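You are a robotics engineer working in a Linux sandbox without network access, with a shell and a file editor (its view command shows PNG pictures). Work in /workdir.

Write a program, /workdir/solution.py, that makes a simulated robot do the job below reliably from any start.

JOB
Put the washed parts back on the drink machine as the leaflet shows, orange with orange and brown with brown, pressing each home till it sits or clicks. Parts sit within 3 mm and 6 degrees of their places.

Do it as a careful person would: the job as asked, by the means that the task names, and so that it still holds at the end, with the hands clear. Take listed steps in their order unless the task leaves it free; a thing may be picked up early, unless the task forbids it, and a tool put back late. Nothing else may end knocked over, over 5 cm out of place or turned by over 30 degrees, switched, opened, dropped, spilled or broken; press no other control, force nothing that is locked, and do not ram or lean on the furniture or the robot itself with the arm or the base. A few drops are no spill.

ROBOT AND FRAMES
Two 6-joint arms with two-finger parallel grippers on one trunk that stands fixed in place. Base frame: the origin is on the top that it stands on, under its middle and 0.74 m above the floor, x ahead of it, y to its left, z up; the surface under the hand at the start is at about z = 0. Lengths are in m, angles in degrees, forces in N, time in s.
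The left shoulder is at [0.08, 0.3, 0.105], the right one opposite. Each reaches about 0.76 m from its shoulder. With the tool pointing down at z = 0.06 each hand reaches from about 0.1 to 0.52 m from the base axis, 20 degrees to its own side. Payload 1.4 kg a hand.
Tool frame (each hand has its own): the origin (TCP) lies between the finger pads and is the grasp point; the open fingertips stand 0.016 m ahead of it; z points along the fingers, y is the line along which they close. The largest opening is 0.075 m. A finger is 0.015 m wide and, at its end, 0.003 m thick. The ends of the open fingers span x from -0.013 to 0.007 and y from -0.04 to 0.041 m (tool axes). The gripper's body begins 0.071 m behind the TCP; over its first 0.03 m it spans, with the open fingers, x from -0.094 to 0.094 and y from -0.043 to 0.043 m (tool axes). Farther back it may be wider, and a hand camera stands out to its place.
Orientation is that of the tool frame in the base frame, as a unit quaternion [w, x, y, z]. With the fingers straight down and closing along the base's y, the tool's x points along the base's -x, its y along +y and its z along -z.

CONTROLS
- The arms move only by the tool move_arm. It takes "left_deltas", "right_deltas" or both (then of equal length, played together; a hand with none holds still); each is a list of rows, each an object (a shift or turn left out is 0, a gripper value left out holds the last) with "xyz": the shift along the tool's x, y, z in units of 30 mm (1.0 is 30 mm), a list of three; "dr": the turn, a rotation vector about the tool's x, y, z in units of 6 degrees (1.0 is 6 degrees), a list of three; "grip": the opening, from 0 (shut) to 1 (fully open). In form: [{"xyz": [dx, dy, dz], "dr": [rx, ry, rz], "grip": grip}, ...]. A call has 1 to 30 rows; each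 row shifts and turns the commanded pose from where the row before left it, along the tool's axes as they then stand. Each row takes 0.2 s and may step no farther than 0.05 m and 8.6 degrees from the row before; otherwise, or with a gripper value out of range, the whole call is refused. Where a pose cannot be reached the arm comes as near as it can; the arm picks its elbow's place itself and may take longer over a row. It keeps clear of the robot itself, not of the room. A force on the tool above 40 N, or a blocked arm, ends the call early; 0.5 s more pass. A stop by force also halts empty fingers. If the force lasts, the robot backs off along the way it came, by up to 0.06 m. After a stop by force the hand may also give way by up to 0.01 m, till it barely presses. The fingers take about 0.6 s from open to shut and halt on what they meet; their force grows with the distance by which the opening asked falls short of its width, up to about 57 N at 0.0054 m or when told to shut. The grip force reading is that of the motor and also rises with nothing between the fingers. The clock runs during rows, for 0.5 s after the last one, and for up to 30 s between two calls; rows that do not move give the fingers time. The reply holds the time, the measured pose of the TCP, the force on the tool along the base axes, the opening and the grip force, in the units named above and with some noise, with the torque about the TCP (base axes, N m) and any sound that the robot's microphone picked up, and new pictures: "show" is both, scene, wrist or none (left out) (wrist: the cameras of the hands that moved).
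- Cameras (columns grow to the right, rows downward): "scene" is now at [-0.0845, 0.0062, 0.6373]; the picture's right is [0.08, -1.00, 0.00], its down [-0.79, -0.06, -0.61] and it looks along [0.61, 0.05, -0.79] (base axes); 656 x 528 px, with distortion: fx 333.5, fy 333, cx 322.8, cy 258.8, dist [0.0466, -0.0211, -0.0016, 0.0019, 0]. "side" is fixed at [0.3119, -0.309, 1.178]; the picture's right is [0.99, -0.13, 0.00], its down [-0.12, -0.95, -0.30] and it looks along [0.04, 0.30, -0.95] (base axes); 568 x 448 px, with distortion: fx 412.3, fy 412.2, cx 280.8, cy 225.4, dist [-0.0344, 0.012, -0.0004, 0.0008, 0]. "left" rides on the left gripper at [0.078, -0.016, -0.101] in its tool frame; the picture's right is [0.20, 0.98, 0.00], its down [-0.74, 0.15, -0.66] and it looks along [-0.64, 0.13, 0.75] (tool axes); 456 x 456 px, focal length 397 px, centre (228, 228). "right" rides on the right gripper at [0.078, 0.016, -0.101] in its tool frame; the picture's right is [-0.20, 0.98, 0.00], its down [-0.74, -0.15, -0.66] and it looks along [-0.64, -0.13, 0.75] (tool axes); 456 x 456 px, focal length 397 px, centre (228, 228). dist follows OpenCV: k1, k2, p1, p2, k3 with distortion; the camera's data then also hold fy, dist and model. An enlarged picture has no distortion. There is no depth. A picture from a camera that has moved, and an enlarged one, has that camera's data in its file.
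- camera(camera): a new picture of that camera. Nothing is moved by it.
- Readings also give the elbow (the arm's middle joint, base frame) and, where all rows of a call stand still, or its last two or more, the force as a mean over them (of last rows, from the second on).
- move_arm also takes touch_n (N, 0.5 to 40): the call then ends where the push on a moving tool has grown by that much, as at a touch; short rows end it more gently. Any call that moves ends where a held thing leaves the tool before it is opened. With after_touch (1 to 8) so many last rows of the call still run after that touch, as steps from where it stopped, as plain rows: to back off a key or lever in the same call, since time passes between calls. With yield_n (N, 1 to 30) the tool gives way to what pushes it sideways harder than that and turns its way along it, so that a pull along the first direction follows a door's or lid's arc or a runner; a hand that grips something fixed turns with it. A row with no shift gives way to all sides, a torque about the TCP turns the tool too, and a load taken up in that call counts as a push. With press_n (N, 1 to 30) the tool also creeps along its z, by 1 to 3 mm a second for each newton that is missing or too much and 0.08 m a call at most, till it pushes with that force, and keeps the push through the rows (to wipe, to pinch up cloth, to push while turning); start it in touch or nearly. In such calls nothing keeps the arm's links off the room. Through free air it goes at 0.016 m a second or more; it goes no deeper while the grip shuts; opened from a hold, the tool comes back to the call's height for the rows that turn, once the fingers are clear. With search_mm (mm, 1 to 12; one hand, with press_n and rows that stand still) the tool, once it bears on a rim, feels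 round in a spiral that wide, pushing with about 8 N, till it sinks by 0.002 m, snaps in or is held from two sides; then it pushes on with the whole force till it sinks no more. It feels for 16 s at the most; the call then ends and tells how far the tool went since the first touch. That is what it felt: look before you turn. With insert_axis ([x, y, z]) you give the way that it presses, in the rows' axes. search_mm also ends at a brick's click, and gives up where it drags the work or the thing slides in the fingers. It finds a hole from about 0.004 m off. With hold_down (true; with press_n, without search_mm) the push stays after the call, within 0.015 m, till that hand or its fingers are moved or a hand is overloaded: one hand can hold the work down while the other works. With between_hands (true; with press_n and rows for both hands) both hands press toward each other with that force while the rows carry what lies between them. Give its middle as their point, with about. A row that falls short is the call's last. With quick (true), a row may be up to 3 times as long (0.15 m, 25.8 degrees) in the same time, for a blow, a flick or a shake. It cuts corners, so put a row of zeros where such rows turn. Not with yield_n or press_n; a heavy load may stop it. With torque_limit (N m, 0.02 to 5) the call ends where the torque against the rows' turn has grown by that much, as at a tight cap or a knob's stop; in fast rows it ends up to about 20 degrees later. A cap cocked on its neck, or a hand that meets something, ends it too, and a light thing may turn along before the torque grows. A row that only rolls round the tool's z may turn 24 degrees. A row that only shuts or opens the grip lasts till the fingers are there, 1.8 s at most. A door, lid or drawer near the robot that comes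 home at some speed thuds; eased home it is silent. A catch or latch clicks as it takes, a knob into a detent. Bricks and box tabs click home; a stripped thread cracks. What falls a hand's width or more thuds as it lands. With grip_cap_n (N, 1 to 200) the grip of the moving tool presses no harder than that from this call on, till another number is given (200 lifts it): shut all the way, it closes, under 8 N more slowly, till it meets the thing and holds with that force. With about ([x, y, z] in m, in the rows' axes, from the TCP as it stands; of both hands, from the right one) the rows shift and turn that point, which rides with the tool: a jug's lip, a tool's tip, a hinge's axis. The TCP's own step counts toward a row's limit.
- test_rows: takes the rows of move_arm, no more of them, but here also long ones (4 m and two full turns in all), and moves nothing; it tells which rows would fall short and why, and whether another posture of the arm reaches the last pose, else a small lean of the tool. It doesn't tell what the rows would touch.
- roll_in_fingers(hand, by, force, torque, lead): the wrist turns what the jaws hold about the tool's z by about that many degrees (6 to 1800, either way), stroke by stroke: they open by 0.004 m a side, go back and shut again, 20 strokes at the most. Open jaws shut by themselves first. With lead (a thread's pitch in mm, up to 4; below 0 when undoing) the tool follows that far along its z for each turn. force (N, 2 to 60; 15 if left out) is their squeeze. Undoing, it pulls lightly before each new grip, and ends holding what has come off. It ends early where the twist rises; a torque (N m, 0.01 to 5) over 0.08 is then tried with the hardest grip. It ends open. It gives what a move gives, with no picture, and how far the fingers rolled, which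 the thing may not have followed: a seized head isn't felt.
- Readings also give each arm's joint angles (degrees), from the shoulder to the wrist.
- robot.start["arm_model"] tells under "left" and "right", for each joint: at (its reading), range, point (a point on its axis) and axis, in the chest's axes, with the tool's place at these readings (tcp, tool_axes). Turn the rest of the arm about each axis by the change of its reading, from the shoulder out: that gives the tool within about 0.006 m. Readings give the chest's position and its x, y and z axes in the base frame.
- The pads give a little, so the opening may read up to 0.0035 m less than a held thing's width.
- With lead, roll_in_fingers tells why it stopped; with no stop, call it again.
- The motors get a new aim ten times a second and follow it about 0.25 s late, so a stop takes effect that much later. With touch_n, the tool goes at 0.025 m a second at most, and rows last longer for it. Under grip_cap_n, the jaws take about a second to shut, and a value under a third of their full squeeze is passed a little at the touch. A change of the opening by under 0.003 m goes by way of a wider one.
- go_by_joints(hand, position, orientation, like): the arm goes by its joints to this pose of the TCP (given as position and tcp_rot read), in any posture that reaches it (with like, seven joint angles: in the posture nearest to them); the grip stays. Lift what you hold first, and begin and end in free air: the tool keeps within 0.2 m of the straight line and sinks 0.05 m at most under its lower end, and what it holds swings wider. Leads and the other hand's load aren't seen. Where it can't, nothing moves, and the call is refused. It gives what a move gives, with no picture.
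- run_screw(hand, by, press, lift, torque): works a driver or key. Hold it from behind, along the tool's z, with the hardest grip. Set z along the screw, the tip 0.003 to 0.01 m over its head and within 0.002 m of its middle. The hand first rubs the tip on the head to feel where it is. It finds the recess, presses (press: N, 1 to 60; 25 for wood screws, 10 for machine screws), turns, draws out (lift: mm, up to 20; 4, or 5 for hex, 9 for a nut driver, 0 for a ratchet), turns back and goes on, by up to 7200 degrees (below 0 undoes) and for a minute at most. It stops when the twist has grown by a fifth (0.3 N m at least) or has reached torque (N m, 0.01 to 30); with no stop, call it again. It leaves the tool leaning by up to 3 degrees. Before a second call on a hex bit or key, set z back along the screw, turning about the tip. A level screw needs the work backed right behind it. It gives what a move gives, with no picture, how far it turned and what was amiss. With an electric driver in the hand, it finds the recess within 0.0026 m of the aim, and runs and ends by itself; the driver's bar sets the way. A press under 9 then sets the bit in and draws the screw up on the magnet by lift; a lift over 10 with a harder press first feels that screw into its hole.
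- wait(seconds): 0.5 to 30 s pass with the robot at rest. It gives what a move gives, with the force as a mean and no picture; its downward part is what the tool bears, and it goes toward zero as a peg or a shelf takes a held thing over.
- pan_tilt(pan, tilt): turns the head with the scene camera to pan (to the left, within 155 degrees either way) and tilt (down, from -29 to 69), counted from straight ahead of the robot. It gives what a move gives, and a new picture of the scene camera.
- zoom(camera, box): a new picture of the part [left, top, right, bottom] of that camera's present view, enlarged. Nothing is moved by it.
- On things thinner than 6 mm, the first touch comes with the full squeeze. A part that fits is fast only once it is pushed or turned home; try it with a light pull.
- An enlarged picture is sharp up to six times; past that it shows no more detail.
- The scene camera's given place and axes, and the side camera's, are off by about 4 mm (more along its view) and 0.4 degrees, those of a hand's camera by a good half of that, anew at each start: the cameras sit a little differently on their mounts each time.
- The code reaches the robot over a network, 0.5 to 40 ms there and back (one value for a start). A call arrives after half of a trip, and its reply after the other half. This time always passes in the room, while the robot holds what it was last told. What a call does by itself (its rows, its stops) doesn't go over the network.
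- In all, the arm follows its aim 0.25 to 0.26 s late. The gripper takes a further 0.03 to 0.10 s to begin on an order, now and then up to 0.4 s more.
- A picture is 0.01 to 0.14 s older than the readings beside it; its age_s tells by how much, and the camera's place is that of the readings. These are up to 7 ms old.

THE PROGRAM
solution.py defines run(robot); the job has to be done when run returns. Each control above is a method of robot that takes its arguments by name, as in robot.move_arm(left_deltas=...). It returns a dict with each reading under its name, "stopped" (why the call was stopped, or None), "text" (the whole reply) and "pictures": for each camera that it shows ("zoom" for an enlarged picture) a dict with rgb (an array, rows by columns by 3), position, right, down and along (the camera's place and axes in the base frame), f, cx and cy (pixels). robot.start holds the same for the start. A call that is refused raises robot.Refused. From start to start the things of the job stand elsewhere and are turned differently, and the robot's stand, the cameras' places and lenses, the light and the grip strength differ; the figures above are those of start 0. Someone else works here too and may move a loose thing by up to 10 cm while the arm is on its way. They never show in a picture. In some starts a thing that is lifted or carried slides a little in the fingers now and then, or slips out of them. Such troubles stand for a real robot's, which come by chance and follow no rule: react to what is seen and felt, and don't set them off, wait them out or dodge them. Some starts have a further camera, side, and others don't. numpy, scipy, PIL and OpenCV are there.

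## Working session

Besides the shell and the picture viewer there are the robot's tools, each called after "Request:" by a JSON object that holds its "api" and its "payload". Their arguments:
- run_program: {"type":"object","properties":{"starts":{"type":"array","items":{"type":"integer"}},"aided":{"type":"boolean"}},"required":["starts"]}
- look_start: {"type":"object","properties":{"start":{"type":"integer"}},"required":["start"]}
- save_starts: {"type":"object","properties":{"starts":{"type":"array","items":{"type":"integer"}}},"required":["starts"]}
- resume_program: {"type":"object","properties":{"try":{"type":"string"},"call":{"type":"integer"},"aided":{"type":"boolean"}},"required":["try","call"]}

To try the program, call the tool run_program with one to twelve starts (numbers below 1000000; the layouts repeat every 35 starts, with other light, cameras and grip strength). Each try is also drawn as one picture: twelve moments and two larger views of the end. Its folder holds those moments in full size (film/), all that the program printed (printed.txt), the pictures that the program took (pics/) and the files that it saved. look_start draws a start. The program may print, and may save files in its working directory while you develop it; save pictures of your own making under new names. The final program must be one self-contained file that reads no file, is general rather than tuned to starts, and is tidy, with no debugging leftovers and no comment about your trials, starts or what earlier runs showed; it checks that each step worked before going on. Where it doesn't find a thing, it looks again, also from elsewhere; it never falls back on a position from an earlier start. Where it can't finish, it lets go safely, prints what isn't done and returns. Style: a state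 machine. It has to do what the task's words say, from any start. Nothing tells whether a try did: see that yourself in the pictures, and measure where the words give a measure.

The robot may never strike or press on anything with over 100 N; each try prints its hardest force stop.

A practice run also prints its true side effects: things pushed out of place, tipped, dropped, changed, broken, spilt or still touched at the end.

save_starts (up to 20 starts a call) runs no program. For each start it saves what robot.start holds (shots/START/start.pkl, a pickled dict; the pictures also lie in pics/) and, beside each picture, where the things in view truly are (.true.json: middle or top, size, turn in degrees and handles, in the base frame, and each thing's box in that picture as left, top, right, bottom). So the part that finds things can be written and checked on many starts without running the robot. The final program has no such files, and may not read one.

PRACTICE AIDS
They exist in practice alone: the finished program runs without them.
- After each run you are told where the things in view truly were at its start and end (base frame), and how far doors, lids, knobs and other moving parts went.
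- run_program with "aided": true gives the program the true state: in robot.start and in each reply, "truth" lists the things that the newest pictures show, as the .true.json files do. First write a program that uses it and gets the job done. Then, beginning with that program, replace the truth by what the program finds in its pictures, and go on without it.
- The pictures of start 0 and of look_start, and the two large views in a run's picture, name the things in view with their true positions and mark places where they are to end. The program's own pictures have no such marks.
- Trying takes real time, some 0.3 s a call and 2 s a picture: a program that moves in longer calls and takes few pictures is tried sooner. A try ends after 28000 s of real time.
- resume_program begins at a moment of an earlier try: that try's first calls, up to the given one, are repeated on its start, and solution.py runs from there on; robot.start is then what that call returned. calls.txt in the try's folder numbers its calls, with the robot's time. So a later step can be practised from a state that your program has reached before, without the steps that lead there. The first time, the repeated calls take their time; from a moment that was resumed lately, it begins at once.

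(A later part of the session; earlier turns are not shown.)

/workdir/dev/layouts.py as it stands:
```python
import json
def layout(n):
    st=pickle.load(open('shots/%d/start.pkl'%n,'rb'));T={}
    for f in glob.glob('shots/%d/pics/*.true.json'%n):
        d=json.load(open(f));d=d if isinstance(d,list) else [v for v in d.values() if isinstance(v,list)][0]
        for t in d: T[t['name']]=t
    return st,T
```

```bash
cd /workdir && cat src/20_solids* | head -190 && cat dev/hook.py && cat lg lr build.py
```

```text
# --------------------------------------------------------------------------
# Solids: what a ray meets, and where the edges run (measures in mm)
# --------------------------------------------------------------------------

EDGE_STEP = 1.237 * MM
FAR = 9.0
UNKNOWN = (-1, -1, -1)
AXES = {"z": np.eye(3), "x": turn([0, 90 * DEG, 0]), "y": turn([-90 * DEG, 0, 0])}


def along_line(a, b):
    count = int(np.linalg.norm(b - a) / EDGE_STEP) + 1
    share = (np.arange(count)[:, None] + 0.5) / count
    return a + (b - a) * share, np.tile(unit(b - a), (count, 1))


class Block:
    """A convex piece; a plain one hides what is behind it but shows no edges."""

    def __init__(self, corners, colour, plain=False):
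        self.corners = np.asarray(corners, float) * MM
        self.colour = colour
        hull = ConvexHull(self.corners)
        planes = hull.equations
        self.planes = planes[np.unique(planes.round(6), axis=0, return_index=True)[1]]
        creases = {tuple(sorted(set(hull.simplices[i]) & set(hull.simplices[j])))
                   for i, beside in enumerate(hull.neighbors) for j in beside
                   if planes[i, :3] @ planes[j, :3] < 0.97}
        self.lines = [] if plain else [along_line(*self.corners[list(ends)])
                                       for ends in sorted(creases)]


def box(xs, ys, zs, colour, plain=False):
    return Block([(x, y, z) for x in xs for y in ys for z in zs], colour, plain)


class Turned:
    """A piece turned about an axis from a profile of (radius, height) points."""

    def __init__(self, profile, colour, at=(0, 0, 0), axis="z", plain=False):
        self.profile = np.asarray(profile, float) * MM
        self.colour = colour
        self.plain = plain
        self.place = pose(AXES[axis], np.asarray(at) * MM)
        radius, heights = self.profile[:, 0].max(), self.profile[:, 1]
        self.corners = carry(self.place, [(x, y, z) for x in (-radius, radius) for y in (-radius, radius)
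                                          for z in (heights.min(), heights.max())])
        self.lines = [] if plain else [self.circle(r, h) for r, h in self.profile if r > 0]
        section = np.vstack([self.profile, self.profile * [-1, 1]])
        self.sides = ConvexHull([*section, *section - [0, 1e-5]]).equations

    def circle(self, radius, height):
        angle = np.linspace(0, 2 * np.pi, int(2 * np.pi * radius / EDGE_STEP) + 1, endpoint=False)
        cos, sin, zero = np.cos(angle), np.sin(angle), np.zeros_like(angle)
        return (carry(self.place, np.c_[radius * cos, radius * sin, zero + height]),
                np.c_[-sin, cos, zero] @ self.place[:3, :3].T)

    def core(self):
        heights = self.profile[:, 1]
        return carry(self.place, np.linspace(heights.min(), heights.max(), 20)[:, None] * [0, 0, 1])

    def outline(self, eye):
        """The lines along which the sides turn away from the eye."""
        x, y, z = carry(inverse(self.place), eye)
        lines = []
        for (r0, h0), (r1, h1) in zip(self.profile, self.profile[1:]):
            if self.plain or h0 == h1:
                continue
            ratio = (r0 + (r1 - r0) * (z - h0) / (h1 - h0)) / np.hypot(x, y)
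            for side in (-1, 1) if abs(ratio) < 1 else ():
                angle = np.arctan2(y, x) + side * np.arccos(ratio)
                ends = [(r * np.cos(angle), r * np.sin(angle), h) for r, h in ((r0, h0), (r1, h1))]
                lines.append(along_line(*carry(self.place, ends)))
        return lines

    def distance(self, points):
        """How far points lie outside, were the piece filled."""
        local = carry(inverse(self.place), points)
        return (np.c_[np.hypot(local[:, 0], local[:, 1]), local[:, 2], np.ones(len(local))] @ self.sides.T).max(1)

    def cast(self, eye, rays):
        origin, ways = carry(inverse(self.place), eye), rays @ self.place[:3, :3]
        best, normal = np.full(len(rays), FAR), np.zeros((len(rays), 3))
        for (r0, h0), (r1, h1) in zip(self.profile, self.profile[1:]):
            if h0 == h1:
                roots = [(h0 - origin[2]) / ways[:, 2]]
            else:
                slope = (r1 - r0) / (h1 - h0)
                radius = r0 + slope * (origin[2] - h0)
                a = ways[:, 0] ** 2 + ways[:, 1] ** 2 - (slope * ways[:, 2]) ** 2
                b = ways[:, :2] @ origin[:2] - radius * slope * ways[:, 2]
                root = np.sqrt(b * b - a * (origin[:2] @ origin[:2] - radius ** 2))
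                roots = [(-b - root) / a, (-b + root) / a]
            for depth in roots:
                point = origin + ways * depth[:, None]
                reach = np.hypot(point[:, 0], point[:, 1])
                within = (reach - r0) * (reach - r1) if h0 == h1 else (point[:, 2] - h0) * (point[:, 2] - h1)
                hit = (within <= 0) & (depth > 0) & (depth < best)
                best[hit] = depth[hit]
                normal[hit] = np.c_[point[hit, :2] / reach[hit, None] * (h1 - h0), np.full(hit.sum(), r0 - r1)]
        return best, unit(normal) @ self.place[:3, :3].T


class Shape:
    def __init__(self, *pieces):
        self.blocks = [p for p in pieces if isinstance(p, Block)]
        self.turned = [p for p in pieces if isinstance(p, Turned)]
        self.lines = [line for p in pieces for line in p.lines]
        corners = np.vstack([p.corners for p in pieces])
        self.low, self.high = corners.min(0), corners.max(0)
        self.middle, self.bounds = (self.low + self.high) / 2, np.array(list(product(*zip(self.low, self.high))))
        if self.blocks:
            most = max(len(b.planes) for b in self.blocks)
            self.planes = np.array([np.resize(b.planes, (most, 4)) for b in self.blocks])
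            self.colours = np.array([b.colour for b in self.blocks], float)

    def edges(self, eye):
        lines = self.lines + [line for p in self.turned for line in p.outline(eye)]
        if not lines:
            return np.zeros((0, 3)), np.zeros((0, 3))
        return np.vstack([line[0] for line in lines]), np.vstack([line[1] for line in lines])

    def distance(self, points):
        """How far points lie outside, or a little less."""
        gaps = [piece.distance(points) for piece in self.turned]
        if self.blocks:
            gaps.append((self.planes @ np.vstack([points.T, np.ones(len(points))])).max(1).min(0))
        return np.min(gaps, 0)

    def cast(self, eye, rays):
        """Which rays come near, and the depth, normal and colour of what each meets first."""
        low, high = ((corner - eye)[:, None] / rays.T.copy() for corner in (self.low - MM, self.high + MM))
        near = np.flatnonzero(np.maximum(low, high).min(0) > np.minimum(low, high).max(0, initial=0))
        rays = rays[near]
        depth, normal, colour = np.full(len(near), FAR), np.zeros((len(near), 3)), np.zeros((len(near), 3))
        if self.blocks and len(near):
            slope = self.planes[..., :3] @ rays.T
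            cross = -(self.planes @ [*eye, 1])[..., None] / slope
            entry = np.where(slope < 0, cross, -FAR)
            enter = entry.max(1)
            enter[(enter > np.where(slope >= 0, cross, FAR).min(1)) | (enter <= 0)] = FAR
            rows, first = np.arange(len(near)), enter.argmin(0)
            depth, colour = enter[first, rows], self.colours[first]
            normal = self.planes[first, entry[first, :, rows].argmax(1), :3]
        for piece in self.turned if len(near) else ():
            other, facing = piece.cast(eye, rays)
            hit = other < depth
            depth[hit], normal[hit], colour[hit] = other[hit], facing[hit], piece.colour
        return near, depth, normal, colour


class Body(Frame):
    def __init__(self, name, shape, local=None, parent=None):
        super().__init__(local, parent)
        self.name, self.shape = name, shape
        self.berth = 22 * MM if name in ("arm", "hand", "finger") else 0.0

    @property
    def middle(self):
        return carry(self.world, self.shape.middle)


def trace(bodies, eye, rays):
    """Depth, normal and colour of the first surface along each ray."""
    depth = np.full(len(rays), FAR)
    normal = np.tile([0.0, 0.0, 1.0], (len(rays), 1))
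    colour = np.full((len(rays), 3), -1.0)
    with np.errstate(divide="ignore", invalid="ignore"):
        for body in bodies:
            place = body.world
            near, other, facing, tint = body.shape.cast(carry(inverse(place), eye), rays @ place[:3, :3])
            hit = other < depth[near]
            index = near[hit]
            depth[index], normal[index], colour[index] = other[hit], facing[hit] @ place[:3, :3].T, tint[hit]
    return depth, normal * -np.sign((normal * rays).sum(1))[:, None], colour




# ===================== development harness (not part of the final file) =====================
import pickle, time as _time, traceback, base64, zlib, os
np.set_printoptions(precision=2, suppress=True, linewidth=200)
U6 = np.array([1e3] * 3 + [1 / DEG] * 3)
_LOG = open('log.txt', 'w'); _CALLS = []; _N = [0]; _SNAPS = {}; _T0 = _time.time(); _PICS = [True]; TAG = ['']
def say(*a):
    print('[%d %.0fs]' % (_N[0], _time.time() - _T0), *a, file=_LOG, flush=True)
def six(T): return difference(np.eye(4), T) * U6
class Proxy:
    def __init__(s, robot): s._r = robot; s.start = robot.start; s.Refused = robot.Refused; _CALLS.append(('start', {}, s._strip(robot.start))); s._truth(robot.start); 'SNAP' in globals() and s._fake()
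    def _fake(s): s.start = {**s.start, 'pictures': {h: dict(right=[1, 0, 0], down=[0, 1, 0], along=[0, 0, 1], position=[0, 0, 0]) for h in ('left', 'right')}}
    def _strip(s, r): return {**r, 'pictures': {c: {k: v for k, v in p.items() if k != 'rgb'} for c, p in r.get('pictures', {}).items()}}
    def _truth(s, r): s.last_truth = r.get('truth') or getattr(s, 'last_truth', None)
    def __getattr__(s, name):
        def f(**kw):
            r = getattr(s._r, name)(**kw); _N[0] += 1; _CALLS.append((name, kw, s._strip(r))); s._truth(r); _CALLS[-1][2]['n'] = _N[0]
            for c, pic in r.get('pictures', {}).items(): cv2.imwrite('p%03d%s.png' % (_N[0], c), np.asarray(pic['rgb'])[..., ::-1])
            h = 'left' if 'left_deltas' in kw else 'right' if 'right_deltas' in kw else kw.get('hand')
            if h:
                known = ('time', 'left_', 'right_', 'chest', 'head', 'left joints', 'right joints')
                extra = [l for l in r['text'].split('\n') if l and not l.startswith(known)]
                say('   .', h[0], len(kw.get(h + '_deltas', [])), {k: v for k, v in kw.items() if 'deltas' not in k} or '', 't', r['time'], 'F', r[h + '_force'], 'w %.1f/%.0f' % (r[h + '_width'] * 1e3, r[h + '_finger_force']), *extra)
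            return r
        return f
def overlay(view, sets, k=1):
    im = np.clip(255 * (view.rgb / 255) ** 0.75, 0, 255).astype(np.uint8)
    if k != 1: im = cv2.resize(im, None, fx=k, fy=k, interpolation=cv2.INTER_CUBIC)
    im = np.ascontiguousarray(im)
    for e in sets:
        if e.view is view:
            for (u, v), s in zip((view.pixels(e.local()) + .5) * k - .5, e.agreement()):
                cv2.circle(im, (int(u * 8), int(v * 8)), 7, (0, 255, 0) if s > .4 else (255, 0, 255), -1, cv2.LINE_AA, 3)
    return im
def draw(sets, tag=''):
    views = list({id(e.view): e.view for e in sets}.values())
    ims = []
    for v in views:
        im = overlay(v, sets, 640 / v.size[1]); ims.append(im[::-1, ::-1] if v.size[0] == v.size[1] else im)
    if ims: cv2.imwrite('v%03d%s.jpg' % (_N[0], tag), np.hstack(ims)[..., ::-1], [cv2.IMWRITE_JPEG_QUALITY, 88])
def per_body(sets):
    d = {}
    for e in sets: d.setdefault(getattr(e.body, 'title', e.body.name).replace('left ', 'L').replace('right ', 'R'), []).append(e.agreement())
    return ' '.join('%s:%.2f/%d' % (k, np.concatenate(v).mean(), sum(map(len, v))) for k, v in d.items())
def frames_of(b): return [b.machine, b.head, *b.mats.values(), *b.parts, *(f for a in b.arms.values() for f in (a.hand, a.eye))]
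def plain(o): return {k: v for k, v in vars(o).items() if isinstance(v, (np.ndarray, int, float, str, bool, type(None))) and k not in ('parent', 'held')}
def vplain(v): return None if v is None else plain(v) | {'rgb': None}
def vmake(d, parent):
    if d is None: return None
    v = View.__new__(View); vars(v).update(d); v.parent = parent; return v
JOB = [None]
def snapshot(b, key=None, **more):
    F = frames_of(b); j = JOB[0]
    job = j and dict(v=plain(j), todo=[b.parts.index(p) for p in j.todo], arm=j.arm and j.arm.side, grasp=j.grasp and replace(j.grasp, arm=j.grasp.arm.side).__dict__)
    _SNAPS[key or _N[0]] = pickle.dumps(dict(frames=[(plain(f), F.index(f.parent) if f.parent in F else None) for f in F], bench=plain(b), ov=vplain(b.overview), job=job,
        arms={s: (plain(a), plain(a.offsets) | {'inverse': None, 'known': None}, F.index(a.held) if a.held else None, vplain(a.view)) for s, a in b.arms.items()}, more=more))
def restore(b, blob, note=True, j=None):
    d = pickle.loads(blob); F = frames_of(b)
    for f, (v, p) in zip(F, d['frames']): vars(f).update({k: x for k, x in v.items() if k != 'home' or 'NEWHOME' not in globals()}); f.parent = None if p is None else F[p]
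    vars(b).update(d['bench']); b.overview = vmake(d['ov'], b.head)
    for s, (v, o, h, w) in d['arms'].items(): a = b.arms[s]; vars(a).update(v); vars(a.offsets).update(o); a.view = vmake(w, a.eye); a.hand.shape = hand_shape(a.eye.local); a.offsets.solve(); a.held = None if h is None else F[h]; a.note(b.robot.start) if note else (a.reckon(), [setattr(f, 'local', shift(y=k * a.width / 2)) for k, f in zip(SIDES, a.fingers)])
    if j:
        s = d['job']; vars(j).update(s['v']); j.todo = [b.parts[i] for i in s['todo']]; j.arm = s['arm'] and b.arms[s['arm']]; j.grasp = s['grasp'] and Grasp(**{**s['grasp'], 'arm': b.arms[s['grasp']['arm']]})
    return d['more']
def where(b, p): return (difference(b.machine.world @ p.home, p.world) * U6).round(1)
_look = Bench.look
def look(b, arm, subject=None, watcher=None, *a, **k):
    h0 = arm.hand.world; s0 = None if subject is None else subject.local; t = _time.time(); n0 = _N[0] + 1; snapshot(b, ('pre', n0), side=arm.side, subject=subject and b.parts.index(subject), helped=bool(watcher)); r = _look(b, arm, subject, watcher, *a, **k)
    snapshot(b, ('look', n0), side=arm.side, subject=subject and b.parts.index(subject), eyes=[v.world for v in {id(e.view): e.view for e in b.seen}.values()], tag=TAG[0])
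    w = where(b, subject) if subject else None
    say('  look', arm.name[0] + ('+' if watcher else ''), r if not isinstance(r, float) else round(r, 2), 'hand', (difference(h0, arm.hand.world) * U6).round(1),
        *(('subj %.2f' % b.sight(subject), (difference(s0, subject.local) * U6).round(1)) if subject else ()), *(('AT', w) if subject and abs(w[:3]).max() < 160 else ()), '%.1fs' % (_time.time() - t), '\n        ', 'delta', ((arm.q - arm.read) / DEG).round(2), per_body(b.seen))
    if _PICS[0]: draw(b.seen)
    return r
Bench.look = look
_search = Bench.search
def search(b, part, *a, **k):
    t = _time.time(); s0 = part.world; r = _search(b, part, *a, **k); say('  search', part.title, '%.2f' % r, (difference(s0, part.world) * U6).round(1), '%.1fs' % (_time.time() - t)); _PICS[0] and draw(b.seen); return r
Bench.search = search
_route = Room.route
def route(s, *a, **k):
    t = _time.time(); r = _route(s, *a, **k)
    if _time.time() - t > 1.5: say('  route', len(r), '%.1fs' % (_time.time() - t))
    return r
Room.route = route
_after = Job.after
def after(j, t): say('TROUBLE', repr(t), [f.name for f in traceback.extract_tb(t.__traceback__) if f.name != 'g'][1:]); return None if globals().get('STRICT') else _after(j, t)
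Job.after = after
_fih = Bench.find_in_hand
def fih(b, views, part): s0 = part.local; k = b.sight(part); r = _fih(b, views, part); say('  in hand', '%.2f' % k, r, (difference(s0, part.local) * U6).round(1)); return r
Bench.find_in_hand = fih
_ins = Bench.inspect
def ins(b, part): t = _time.time(); k = b.sight(part); r = _ins(b, part); say('  inspect %.2f %.2f' % (k, b.sight(part)), r, 'AT', where(b, part), '%.1fs' % (_time.time() - t)); r and _PICS[0] and draw(b.seen, 'i'); return r
Bench.inspect = ins
_pb = Job.put_back
def put_back(j):
    r = _pb(j)
    if 'SKIP' not in globals() or not j.todo: return r
    gone = [j.todo.pop(0)]
    for p in list(j.todo):
        if any(p.kind.seat == g.name and (p.side == g.side or len(g.kind.sides) == 1) for g in gone): gone.append(p); j.todo.remove(p)
    say('SKIPPED', [p.title for p in gone]); j.troubles = j.searches = 0; return j.plan
Job.put_back = put_back
_feel = Arm.feel
def feel(a, goal, way, across, point, *k): _feel(a, goal, way, across, point, *k); say('  felt: short by %.1f' % ((carry(goal, point) - carry(a.hand.world, point)) @ way / MM))
Arm.feel = feel
def wrap_states():
    import functools
    def wrap(name, f):
        @functools.wraps(f)
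        def g(j, *a):
            JOB[0] = j; TAG[0] = name; snapshot(j.bench, _N[0] or 'zero', state=name) if _N[0] not in _SNAPS else 0
            say('==', name, j.part.title if j.todo else '', *a, *(('grasp', j.grasp.arm.name, '%.1f' % j.grasp.strain, six(j.grasp.grip).round(), j.grasp.spot is not None and six(j.grasp.spot).round()) if name == 'pick' else ()))
            if name == 'plan': dump()
            return f(j, *a)
        return g
    for name in STATES:
        if hasattr(Job, name): setattr(Job, name, wrap(name, getattr(Job, name)))
STATES = 'survey plan pick set_down carry align enter press release shove check finish search recover put_back regrip'.split()
def dump(): pickle.dump(dict(calls=_CALLS, snaps=_SNAPS), open('calls.pkl', 'wb'))
def run(robot):
    try:
        wrap_states(); j = JOB[0] = Job(Proxy(robot)); state = None
        if 'SNAP' in globals(): more = restore(j.bench, SNAP, j=j); state = getattr(j, globals().get('STATE') or more['state'])
        if 'ONLY' in globals(): j.todo = [p for p in j.todo if p.name in ONLY or p.title in ONLY]
        if 'test' in globals(): test(j)
        else: j.run(state)
    except Exception: say(traceback.format_exc()); print(traceback.format_exc()[-300:])
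    finally: dump(); say('END')
#!/bin/bash
# lg RUN [all]: compact log
f=$(ls -d /workdir/runs/$1*|head -1)/log.txt
if [ -n "$2" ]; then pat='^         '; else pat='^         |  \. [lr] [0-9]+ +t .*/[0-9]+ *$'; fi
grep -vE "$pat" $f | sed -e 's/delta \[[^]]*\]//' -e 's/  */ /g' -e 's/\[ /[/g' -e 's/ [0-9.]*s *$//' -e 's/\.\([] ]\)/\1/g' -e 's/-0\([] ]\)/0\1/g' | cut -c1-${W:-200}
#!/bin/bash
# lr RUN from to [all]
W=${W:-150} ./lg $1 $4 | awk -F'[][ ]' -v a=$2 -v b=$3 '$2>=a && $2<=b' | sed -e 's/^\[\([0-9]*\) [0-9]*s\]/\1/' -e 's/ t [0-9.]* F/ F/'
"""build.py [final] [test.py] [RUN_DIR:CALL]  -> solution.py"""
import sys, glob, pickle, base64, zlib
args = sys.argv[1:]
text = ''.join(open(f).read() for f in sorted(glob.glob('/workdir/src/*.py')))
if 'final' not in args:
    text += open('/workdir/dev/hook.py').read()
    for a in args:
        if ':' in a:
            d, n = a.split(':'); snaps = pickle.load(open(glob.glob('/workdir/runs/%s*/calls.pkl' % d)[0], 'rb'))['snaps']
            text += '\nSNAP = zlib.decompress(base64.b64decode(%r)); _N[0] = %d\n' % (base64.b64encode(zlib.compress(snaps[int(n)])), int(n))
        elif '=' in a: text += '\n' + a + '\n'
        else: text += '\n' + open(a).read()
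open('/workdir/solution.py', 'w').write(text)
compile(text, 'solution.py', 'exec'); print(text.count('\n'), 'lines')
```

```bash
cd /workdir && cat src/50_kin* && cat dev/replay.py && cat dev/sub.py && ls dev runs/023_start1 | head -80
```

```text
# --------------------------------------------------------------------------
# Kinematics of an arm, and the room that it takes
# --------------------------------------------------------------------------

UPPER_ARM, FOREARM, FOREARM_DROP, WRIST = 264.0, 245.0, 60.0, 74.1
TOOL = shift(44.0, 0, 166.3)
JOINTS = [0, 1, 3, 4, 5, 6]


def turns(axis, angles):
    """Poses that turn about one axis (0, 1 or 2) by each of the angles."""
    result = np.tile(np.eye(4), (*np.shape(angles), 1, 1))
    i, j = (axis + 1) % 3, (axis + 2) % 3
    result[..., i, i] = result[..., j, j] = np.cos(angles)
    result[..., j, i], result[..., i, j] = np.sin(angles), -np.sin(angles)
    return result


class Chain:
    """Joint angles (rad) to poses and back, for one set or many at a time."""

    def __init__(self, start, name, side):
        model = start["arm_model"][name]
        points = np.array(model["point"]) + start["chest position"]
        self.side = side
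        self.base = pose(None, [*points[0, :2], points[1, 2]])
        self.shoulder = np.linalg.norm(points[1, :2] - points[0, :2])
        self.limits = np.array(model["range"])[JOINTS].T * DEG

    def links(self, q):
        """The frames just past each joint, and the tool's."""
        q = np.moveaxis(q, -1, 0)
        frames = [self.base @ turns(2, -self.side * q[0])]
        for offset, axis, angle in ((shift(self.shoulder / MM), 1, q[1]), (shift(z=UPPER_ARM), 1, q[2]),
                                    (shift(-FOREARM_DROP, 0, FOREARM), 1, q[3]),
                                    (shift(z=WRIST), 0, self.side * (np.pi / 2 - q[4])),
                                    (np.eye(4), 2, -self.side * q[5])):
            frames.append(frames[-1] @ offset @ turns(axis, angle))
        return frames + [frames[-1] @ TOOL]

    def tool(self, q):
        return self.links(q)[-1]

    def screws(self, frames):
        """The motion of all that lies past each joint as it turns, in the base's axes."""
        return np.stack([sign * adjoint(frame)[..., 3 + axis] for frame, axis, sign
                         in zip(frames, (2, 1, 1, 1, 0, 2), (-self.side, 1, 1, 1, -self.side, -self.side))], -1)

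    def jacobian(self, q):
        """The tool's motion, in its own axes, for each joint's."""
        frames = self.links(q)
        return adjoint(inverse(frames[-1])) @ self.screws(frames)

    def joints(self, tool):
        """The angles for a pose of the tool; not a number where it is too far."""
        wrist = inverse(self.base) @ tool @ inverse(TOOL)
        azimuth = np.arctan2(wrist[..., 1, 3], wrist[..., 0, 3])
        wrist = turns(2, -azimuth) @ wrist
        pitch = np.arctan2(wrist[..., 0, 2], wrist[..., 2, 2]) % (2 * np.pi)
        out = (wrist[..., 0, 3] - self.shoulder) / MM - WRIST * np.sin(pitch)
        up = wrist[..., 2, 3] / MM - WRIST * np.cos(pitch)
        lower = np.hypot(FOREARM, FOREARM_DROP)
        with np.errstate(invalid="ignore"):
            bend = np.arccos((out ** 2 + up ** 2 - UPPER_ARM ** 2 - lower ** 2) / (2 * UPPER_ARM * lower))
        shoulder = np.arctan2(out, up) - np.arctan2(lower * np.sin(bend), UPPER_ARM + lower * np.cos(bend))
        elbow = bend + np.arctan2(FOREARM_DROP, FOREARM)
        return np.stack([-self.side * azimuth, shoulder, elbow, pitch - shoulder - elbow,
                         np.pi / 2 + self.side * np.arcsin(np.clip(wrist[..., 1, 2], -1, 1)),
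                         -self.side * np.arctan2(wrist[..., 1, 0], wrist[..., 1, 1])], -1)

    def leeway(self, q):
        """Degrees left before a joint's end, the stretched elbow or the wrist's dead point."""
        low, high = self.limits + np.array([[0, 0, 30, 0, 15, 0], [0, 0, -15, 0, -15, 0]]) * DEG
        return np.nan_to_num(np.minimum(q - low, high - q).min(-1) / DEG, nan=-90.0)


def beads(a, b, count):
    """Spheres (x, y, z, radius) in a row, from mm to m."""
    return np.linspace(a, b, count) * MM


def finger_beads(s, opening):
    rows = []
    for x, y, count in (((-12, -31, -68), (0, 0.3, 2.7), 5), ((-12, -31, -68), (3, 7, 25), 6),
                        ((6, 6, 7), (0, 0.3, 2.7), 5), ((6, 6, 7), (3, 7, 25), 6), ((-3, -12, -30), (3, 7, 25), 4)):
        path = np.c_[x, y, (16, -13, -57), np.zeros(3)]
        rows += [beads(path[0], path[1], count), beads(path[1], path[2], count + 1)[1:]]
    rows += [beads((-82, y, -65, 7), (1, y, -65, 7), 7) for y in (6, 19)]
    return (np.vstack(rows) + [0, opening / 2, 0, 0]) * [1, s, 1, 1]


def hand_beads(mount, opening):
    camera = (*carry(mount, [0, 0, -11 * MM]) / MM, 19)
    palm = [(-82, -32), (-82, 32), (-4, 32), (-4, -32)]
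    return np.vstack([*(finger_beads(s, opening) for s in SIDES),
                      *(beads((*a, -84, 13), (*b, -84, 13), 6)[1:] for a, b in zip(palm, palm[1:] + palm[:1])),
                      beads((-44, 0, -110, 30), (-44, 0, -180, 30), 4), beads((-80, 0, -108, 20), camera, 2),
                      beads((-15, 0, -128, 7), (*camera[:3], 7), 9)])


LINK_BEADS = {1: beads((0, 0, 0, 45), (0, 0, UPPER_ARM, 42), 8),
              2: np.vstack([beads((-45, 0, 40, 42), (-FOREARM_DROP, 0, FOREARM, 40), 7)]),
              3: np.vstack([beads((-55, 0, 0, 40), (-55, 0, WRIST, 42), 3)])}


def place_beads(frames, spheres):
    centres = carry_each(frames, spheres[:, :3])
    return np.concatenate([centres, np.broadcast_to(spheres[:, 3:], (*centres.shape[:-1], 1))], -1)


def clearance(spheres, bodies, enough=36 * MM):
    """The least gap (m) between each set of spheres and the bodies, up to what is enough."""
    flat = spheres.reshape(-1, 4)
    gaps = np.full(len(flat), enough)
    reach = flat[:, 3:] + enough + max((body.berth for body in bodies), default=0)
    low, high = (flat[:, :3] - reach).min(0, initial=FAR), (flat[:, :3] + reach).max(0, initial=-FAR)
    for body in bodies:
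        place, shape = body.world, body.shape
        if (abs(carry(place, shape.middle) - (low + high) / 2)
                > (abs(place[:3, :3]) @ (shape.high - shape.low) + high - low) / 2).any():
            continue
        local = carry(inverse(place), flat[:, :3])
        radii = flat[:, 3] + body.berth
        near = np.flatnonzero(np.maximum(shape.low - local, local - shape.high).max(1) - radii < gaps)
        if len(near):
            gaps[near] = np.minimum(gaps[near], shape.distance(local[near]) - radii[near])
    return gaps.reshape(spheres.shape[:-1]).min(-1)


"""offline access to a run's snapshots: j=job_at('016',60)"""
import os
exec(open('/workdir/dev/sim.py').read())
_cwd=os.getcwd();os.makedirs('/tmp/w',exist_ok=True);os.chdir('/tmp/w');exec(open('/workdir/dev/hook.py').read());os.chdir(_cwd)
_LOG=sys.stdout;_PICS[0]=False
_RUNS={}
def run_data(run):
    if run not in _RUNS:
        d=glob.glob('/workdir/runs/%s*'%run)[0];_RUNS[run]=d,pickle.load(open(d+'/calls.pkl','rb'))
    return _RUNS[run]
def pic_at(run,n):
    d,D=run_data(run);r=next(c[2] for c in D['calls'] if c[2].get('n')==n);(cam,p),=r['pictures'].items()
    return {**r,'pictures':{cam:{**p,'rgb':cv2.imread('%s/p%03d%s.png'%(d,n,cam))[...,::-1]}}}
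class Tape:
    def __init__(s,run,n): s.run,s.n=run,n;s.start={**pickle.load(open('/workdir/shots/0/start.pkl','rb'))}
    def camera(s,**k): s.n+=1;return pic_at(s.run,s.n-1)
    zoom=pan_tilt=camera
def job_at(run,key):
    d,D=run_data(run);n=key if isinstance(key,int) else key[1];j=Job(Tape(run,n));JOB[0]=j;j.more=restore(j.bench,D['snaps'][key],False,j);_N[0]=n;return j
def sub(p, *pairs):
    p='/workdir/'+p;s=open(p).read()
    for a,b in pairs:
        assert s.count(a)==1,(p,a,s.count(a))
        s=s.replace(a,b)
    open(p,'w').write(s)
def between(p,a,b,new):
    p='/workdir/'+p;s=open(p).read();i=s.index(a);j=s.index(b,i) if b else len(s);open(p,'w').write(s[:i]+new+s[j:])
dev:
base.py
bundle.pkl
cmdchk.py
dry.py
dry_more.py
errs.py
feas.py
feas2.py
feas3.py
feas4.py
feas5.py
fit0.py
fit1.py
fit2.out
fit2.py
fix.py
gpfit.py
hand_fit.py
hook.py
kin.py
layouts.py
models0.py
par.pkl
par_zoom.pkl
plan1.py
plans.py
replay.py
sfit.py
show2.py
show3.py
sim.py
stiff.py
sub.py
t1.py
t2.py
t3.py
t4.py
t5.py
t6.py
t7.py
t_common.py
t_dyn.py
tri.py
util.py
watch.py
watch2.py

runs/023_start1:
calls.pkl
calls.txt
film
film.png
log.txt
p005scene.png
p006zoom.png
p007zoom.png
p008zoom.png
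p009left.png
p011left.png
p013left.png
p014right.png
p016right.png
p018right.png
p020left.png
p023left.png
p025left.png
p027right.png
p030left.png
p031zoom.png
p032zoom.png
p036left.png
p037zoom.png
p038zoom.png
p040left.png
p041zoom.png
p042zoom.png
p045left.png
p046zoom.png
p047zoom.png
```

View /workdir/runs/023_start1/film.png

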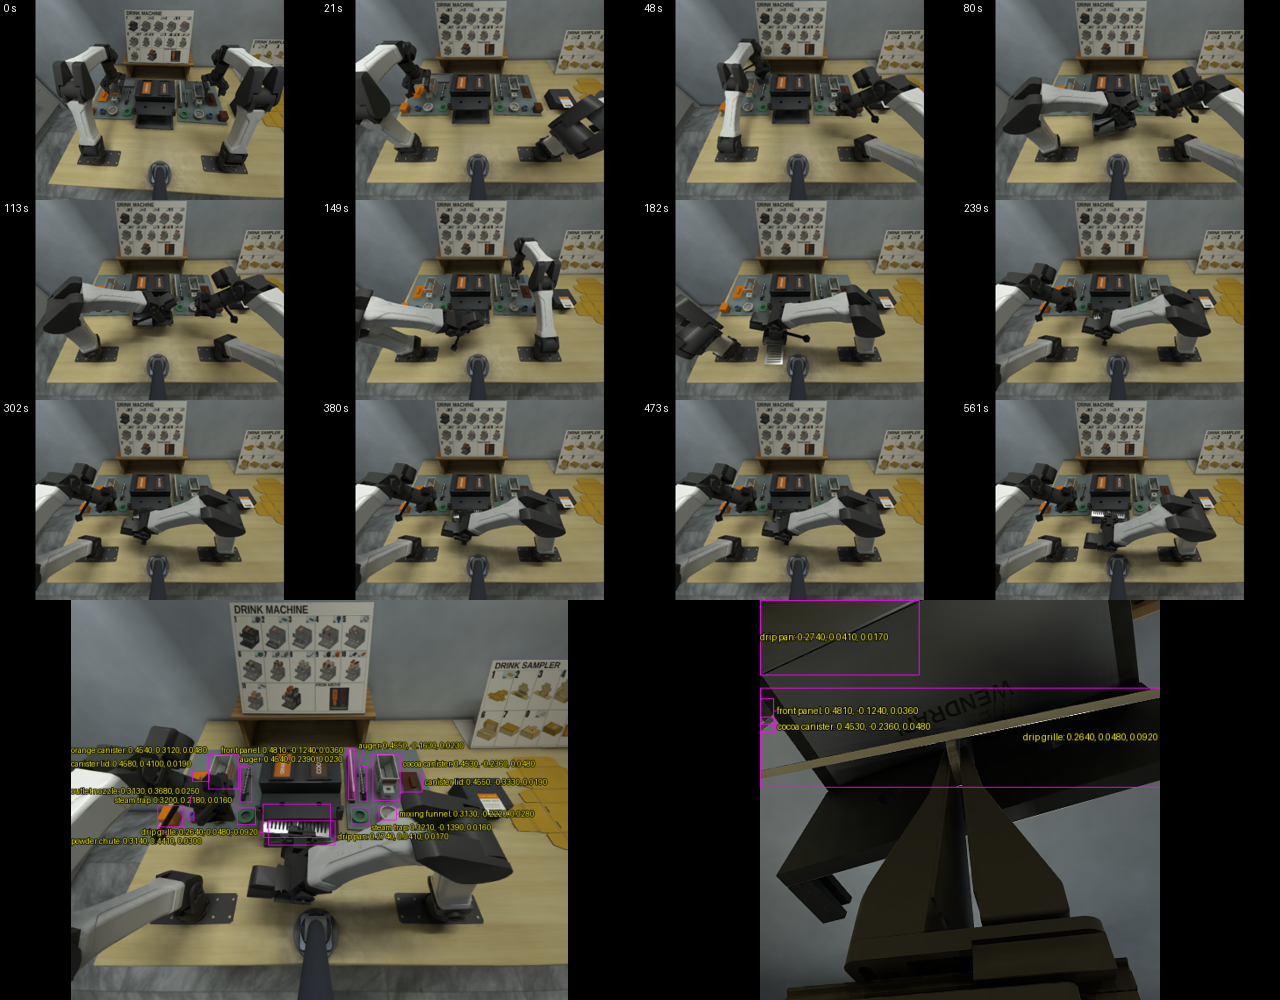

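```bash
cd /workdir && cat dev/sim.py && cat dev/dry.py dev/dry_more.py dev/plans.py | head -120
```

```text
"""offline bench from saved starts: exec(open('dev/sim.py').read())"""
import sys,glob,pickle,time,json
exec(''.join(open(f).read() for f in sorted(glob.glob('/workdir/src/*.py'))))
exec(open('/workdir/dev/layouts.py').read())
np.set_printoptions(precision=2,suppress=True,linewidth=200)
U6=np.array([1e3]*3+[1/DEG]*3)
def six(T): return difference(np.eye(4),T)*U6
class Fake:
    def __init__(s,start): s.start=start
def bench(n):
    st,T=layout(n);b=Bench(Fake(st));b.machine.local=shift(289,40 if n!=13 else -60)
    for s,k in((1,'orange canister'),(-1,'cocoa canister')): b.mats[s].local=pose(None,[*T[k]['centre'][:2],0])@spin(z=T[k]['yaw']+90)
    b.head.local=camera_pose(st['pictures']['scene']);b.overview=View(st['pictures']['scene'],b.head)
    return b
def put_arm(a,T,width=75):
    a.read=a.chain.joints(T);a.width=width
    for s,f in zip(SIDES,a.fingers): f.local=shift(y=s*width/2)
    a.reckon()
def render(b,frame,f=397,size=(456,456),centre=None,k=1,flip=False):
    v=View(dict(f=f/k,cx=(centre or size)[0]/(1 if centre else 2)/k,cy=(centre or size)[1]/(1 if centre else 2)/k,rgb=np.zeros((size[1]//k,size[0]//k,3))),frame)
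    px=np.stack(np.meshgrid(np.arange(v.size[0]),np.arange(v.size[1])),-1).reshape(-1,2).astype(float)
    d,n,c=trace(b.scene,v.world[:3,3],v.rays(px));c[c[:,0]<0]=(150,120,170)
    im=(c*(0.6+0.3*n[:,2:]+0.15*n[:,1:2])*1.3).clip(0,255).reshape(v.size[1],v.size[0],3).astype(np.uint8)
    return im[::-1,::-1] if flip else im
"""dry run of the whole job with a perfect robot: planning only"""
import os;os.environ['OMP_NUM_THREADS']=os.environ['OPENBLAS_NUM_THREADS']='1'
exec(open('/workdir/dev/sim.py').read())
NOTE=[];ROWS=[0]
def moved(a,q,opening=None):
    if np.isnan(q).any(): raise Trouble('nan')
    if a.chain.leeway(q)<1: NOTE.append('LEE%d'%a.chain.leeway(q))
    put_arm(a,a.chain.tool(q),a.width if opening is None else opening);return True
def travel(a,path,pace=30,opening=None,**k): ROWS[0]+=len(a.paced(path,pace))+6;return moved(a,path[-1],opening)
Arm.travel=travel
Arm.approach=Arm.push=Arm.feel=lambda a,goal,*x,**k: moved(a,a.chain.joints(goal))
Arm.ease=lambda a: True
Arm.grip=lambda a,o,*x: moved(a,a.q,o or (J.kind.width if J.todo else 0))
Bench.inspect=Bench.look=Bench.sight=Bench.find_fingers=lambda *a,**k: 1.0
Bench.survey=lambda b: None
Bench.missing=lambda b,p: []
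Arm.clicked=property(lambda a:True,lambda a,v:None)
_route=Room.route
def route(s,g):
    t=time.time();r=_route(s,g);t=time.time()-t
    if t>2: NOTE.append('%s:%s:%.0fs'%(J.todo and J.part.title,STATE.__name__,t))
    return r
Room.route=route
if os.path.exists('/workdir/dev/dry_more.py'): exec(open('/workdir/dev/dry_more.py').read())
for n in map(int,sys.argv[1:]):
    b=bench(n);J=Job(b.robot);J.bench=b;J.todo=list(b.parts);STATE=J.survey;NOTE.clear();t0=time.time();ROWS[0]=0
    while STATE:
        try:
            if STATE.__name__=='set_down': NOTE.append('stage:'+J.part.title)
            STATE=STATE()
        except Trouble as e:
            NOTE.append('FAIL %s %s: %s'%(J.todo and J.part.title,STATE.__name__,e))
            if not J.todo: break
            p=J.todo.pop(0);p.parent=b.machine;p.local=p.home;STATE=J.plan
            for s,a in b.arms.items(): a.held=None;put_arm(a,aside(s))
    print(n,'%.0fs'%(time.time()-t0),'travel %.0fs'%(ROWS[0]*.2),NOTE,flush=True)
_r2=Room.route
def route2(s,g):
    try: return _r2(s,g)
    except Trouble:
        ends=np.array([s.arm.q,g]);who=[]
        for q in ends:
            d={}
            for x in s.bodies:
                r=Room(s.arm,[x],s.arm.width,s.arm.held);L=s.arm.chain.links(q);d[x.name]=min(d.get(x.name,99),round(float(clearance(np.concatenate([place_beads(L[-1],r.hand)]+[place_beads(L[i],LINK_BEADS[i]) for i in(2,3)]),[x]))/MM))
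            d['own']=round(float(Room(s.arm,[],s.arm.width,s.arm.held).gaps(q))/MM);who.append({k:v for k,v in d.items() if v<25})
        print('   ',J.part.title,STATE.__name__,s.arm.name,(ends/DEG).round().tolist(),s.leeway(ends),who,'other',six(J.bench.arms[-s.arm.side].hand.world).round()[:3]);raise
Room.route=route2
exec(open('dev/sim.py').read())
for n in map(int,sys.argv[1:]):
    b=bench(n);out=[]
    for p in b.parts:
        t=time.time()
        try:
            g=Planner(b,p).grasp();s='%s:%s%.1f'%(p.name[:3],g.arm.name[0],g.strain)
            if g.spot is not None:
                p.put(g.spot);g2=Planner(b,p).grasp();s+='@%s>%s%.1f%s'%(six(g.spot)[[0,1,5]].round().astype(int),g2.arm.name[0],g2.strain,'' if g2.spot is None else '!!')
        except Trouble as e: s=p.name+':FAIL'
        out.append(s+(' (%.0fs)'%(time.time()-t) if time.time()-t>3 else ''));p.parent=b.machine;p.local=p.home
    print(n,*out,flush=True)
```

```bash
cd /workdir && for s in 1 2 3 4; do echo "--- $s"; grep -nE "left the tool|thud|in hand .* True|TROUBLE|SKIPPED" runs/023_start$s/log.txt | cut -c1-170 | head -40; done
```

```text
--- 1
28:[25 61s]   in hand 0.48 True [-1.1 -4.9 -4.3 -0.9 -0.2 -0.1]
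61:[52 152s] TROUBLE Trouble('it does not go all the way in') ['press']
282:[250 714s] TROUBLE Trouble('it does not go in') ['enter']
318:[283 767s] TROUBLE Trouble('it does not go in') ['enter']
347:[310 818s] TROUBLE Trouble('it does not go in') ['enter']
349:[311 821s]   in hand 0.36 True [-15.6  -0.1 -15.6   0.8  18.9  -0.7]
382:[339 886s] TROUBLE Trouble('the pose is out of reach') ['enter', 'feel', 'feel', 'send', 'call']
384:[339 901s] TROUBLE Trouble('no free way was found') ['put_back', 'put_back', 'go', 'route', 'route']
386:[339 913s] TROUBLE Trouble('no free way was found') ['put_back', 'put_back', 'go', 'route', 'route']
--- 2
219:[191 526s] TROUBLE Trouble('it does not go in') ['enter']
248:[218 590s] TROUBLE Trouble('it does not go in') ['enter']
278:[243 650s] TROUBLE Trouble('it does not go in') ['enter']
303:[262 685s] TROUBLE Trouble('it does not go in') ['enter']
312:[267 702s] SKIPPED ['grille']
749:[613 1346s] TROUBLE Trouble('stopped in row 21 (right hand): the force on the tool passed its limit at 40 N (the readings are from after the stop); the commanded pose
759:[619 1356s] TROUBLE Trouble('no grip reaches it') ['plan', 'grasp']
768:[624 1360s] TROUBLE Trouble('no grip reaches it') ['plan', 'grasp']
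777:[629 1364s] TROUBLE Trouble('no grip reaches it') ['plan', 'grasp']
779:[629 1364s] SKIPPED ['right auger']
924:[769 1959s] TROUBLE Trouble('it does not go in') ['enter']
953:[796 2118s] TROUBLE Trouble('it does not go in') ['enter']
982:[823 2271s] TROUBLE Trouble('it does not go in') ['enter']
1011:[850 2399s] TROUBLE Trouble('it does not go in') ['enter']
1020:[855 2435s] SKIPPED ['left chute']
1214:[1026 2838s] TROUBLE Trouble('it does not go in') ['enter']
1231:[1039 2868s] TROUBLE Trouble('it does not go in') ['enter']
1257:[1062 2910s] TROUBLE Trouble('it does not go in') ['enter']
1272:[1073 2933s] TROUBLE Trouble('it does not go in') ['enter']
1280:[1078 2945s] SKIPPED ['left lid']
--- 3
96:[83 209s] TROUBLE Trouble('it does not go in') ['enter']
113:[95 233s] TROUBLE Trouble('it does not go in') ['enter']
132:[110 266s] TROUBLE Trouble('it does not go in') ['enter']
147:[120 285s] TROUBLE Trouble('it does not go in') ['enter']
157:[126 315s] SKIPPED ['pan', 'grille']
505:[392 872s] TROUBLE Trouble('stopped in row 7 (left hand): the force on the tool passed its limit at 46 N (the readings are from after the stop); the commanded pose is
527:[405 900s] TROUBLE Trouble('stopped in row 14 (left hand): the force on the tool passed its limit at 40 N (the readings are from after the stop); the commanded pose i
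539:[412 911s] TROUBLE Trouble('stopped in row 14 (left hand): the force on the tool passed its limit at 43 N (the readings are from after the stop); the commanded pose i
554:[420 924s] TROUBLE Trouble('it was not found') ['search']
556:[420 924s] SKIPPED ['left auger']
620:[474 1052s]    . l 16  t 684.7 F [-1.0, -0.7, -0.2] w 57.2/0 heard: thud stops so far: 3, the hardest at 46 N
661:[496 1095s] TROUBLE Trouble('it was not found') ['search']
666:[498 1097s] TROUBLE Trouble('it was not found') ['search']
671:[500 1099s] TROUBLE Trouble('it was not found') ['search']
676:[502 1101s] TROUBLE Trouble('it was not found') ['search']
678:[502 1101s] SKIPPED ['left chute']
814:[596 1319s] TROUBLE Trouble('it was not found') ['search']
819:[598 1321s] TROUBLE Trouble('it was not found') ['search']
824:[600 1322s] TROUBLE Trouble('it was not found') ['search']
829:[602 1323s] TROUBLE Trouble('it was not found') ['search']
831:[602 1323s] SKIPPED ['left lid']
907:[667 1470s] TROUBLE Trouble('it does not go in') ['enter']
921:[677 1492s] TROUBLE Trouble('it does not go in') ['enter']
935:[687 1516s] TROUBLE Trouble('it does not go in') ['enter']
952:[700 1544s] TROUBLE Trouble('it does not go in') ['enter']
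960:[705 1557s] SKIPPED ['right lid']
1000:[737 1628s]    . l 2  t 1144.0 F [-2.2, 0.1, -1.4] w 14.8/0 heard: thud stops so far: 3, the hardest at 46 N
--- 4
35:[28 84s]    . l 30  t 57.3 F [-1.1, -1.0, 3.0] w 0.0/42 heard: thud
36:[29 85s]    . l 5  t 58.4 F [0.9, -1.4, -3.7] w 0.0/44 stopped in row 3 (left hand): the held thing left the tool; the commanded pose is now the measured one
37:[29 85s] TROUBLE Trouble('stopped in row 3 (left hand): the held thing left the tool; the commanded pose is now the measured one') ['carry', 'go', 'travel', 'send', 'c
82:[55 191s] TROUBLE Trouble('it was not found') ['search']
87:[57 193s] TROUBLE Trouble('it was not found') ['search']
92:[59 195s] TROUBLE Trouble('it was not found') ['search']
94:[59 195s] SKIPPED ['pan', 'grille']
474:[354 843s]   in hand 0.13 True [ -1.3   1.5   5.7   0.1 -10.5   2.6]
478:[355 844s]    . r 18  t 571.7 F [-1.4, -3.1, -3.4] w 0.0/46 stopped in row 1 (left hand): the held thing left the tool; the commanded pose is now the measured one
479:[355 844s] TROUBLE Trouble('stopped in row 1 (left hand): the held thing left the tool; the commanded pose is now the measured one') ['carry', 'post_watcher', 'go', '
489:[361 853s] TROUBLE Trouble('no grip reaches it') ['plan', 'grasp']
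498:[366 857s] TROUBLE Trouble('no grip reaches it') ['plan', 'grasp']
507:[371 861s] TROUBLE Trouble('no grip reaches it') ['plan', 'grasp']
509:[371 861s] SKIPPED ['left auger']
```

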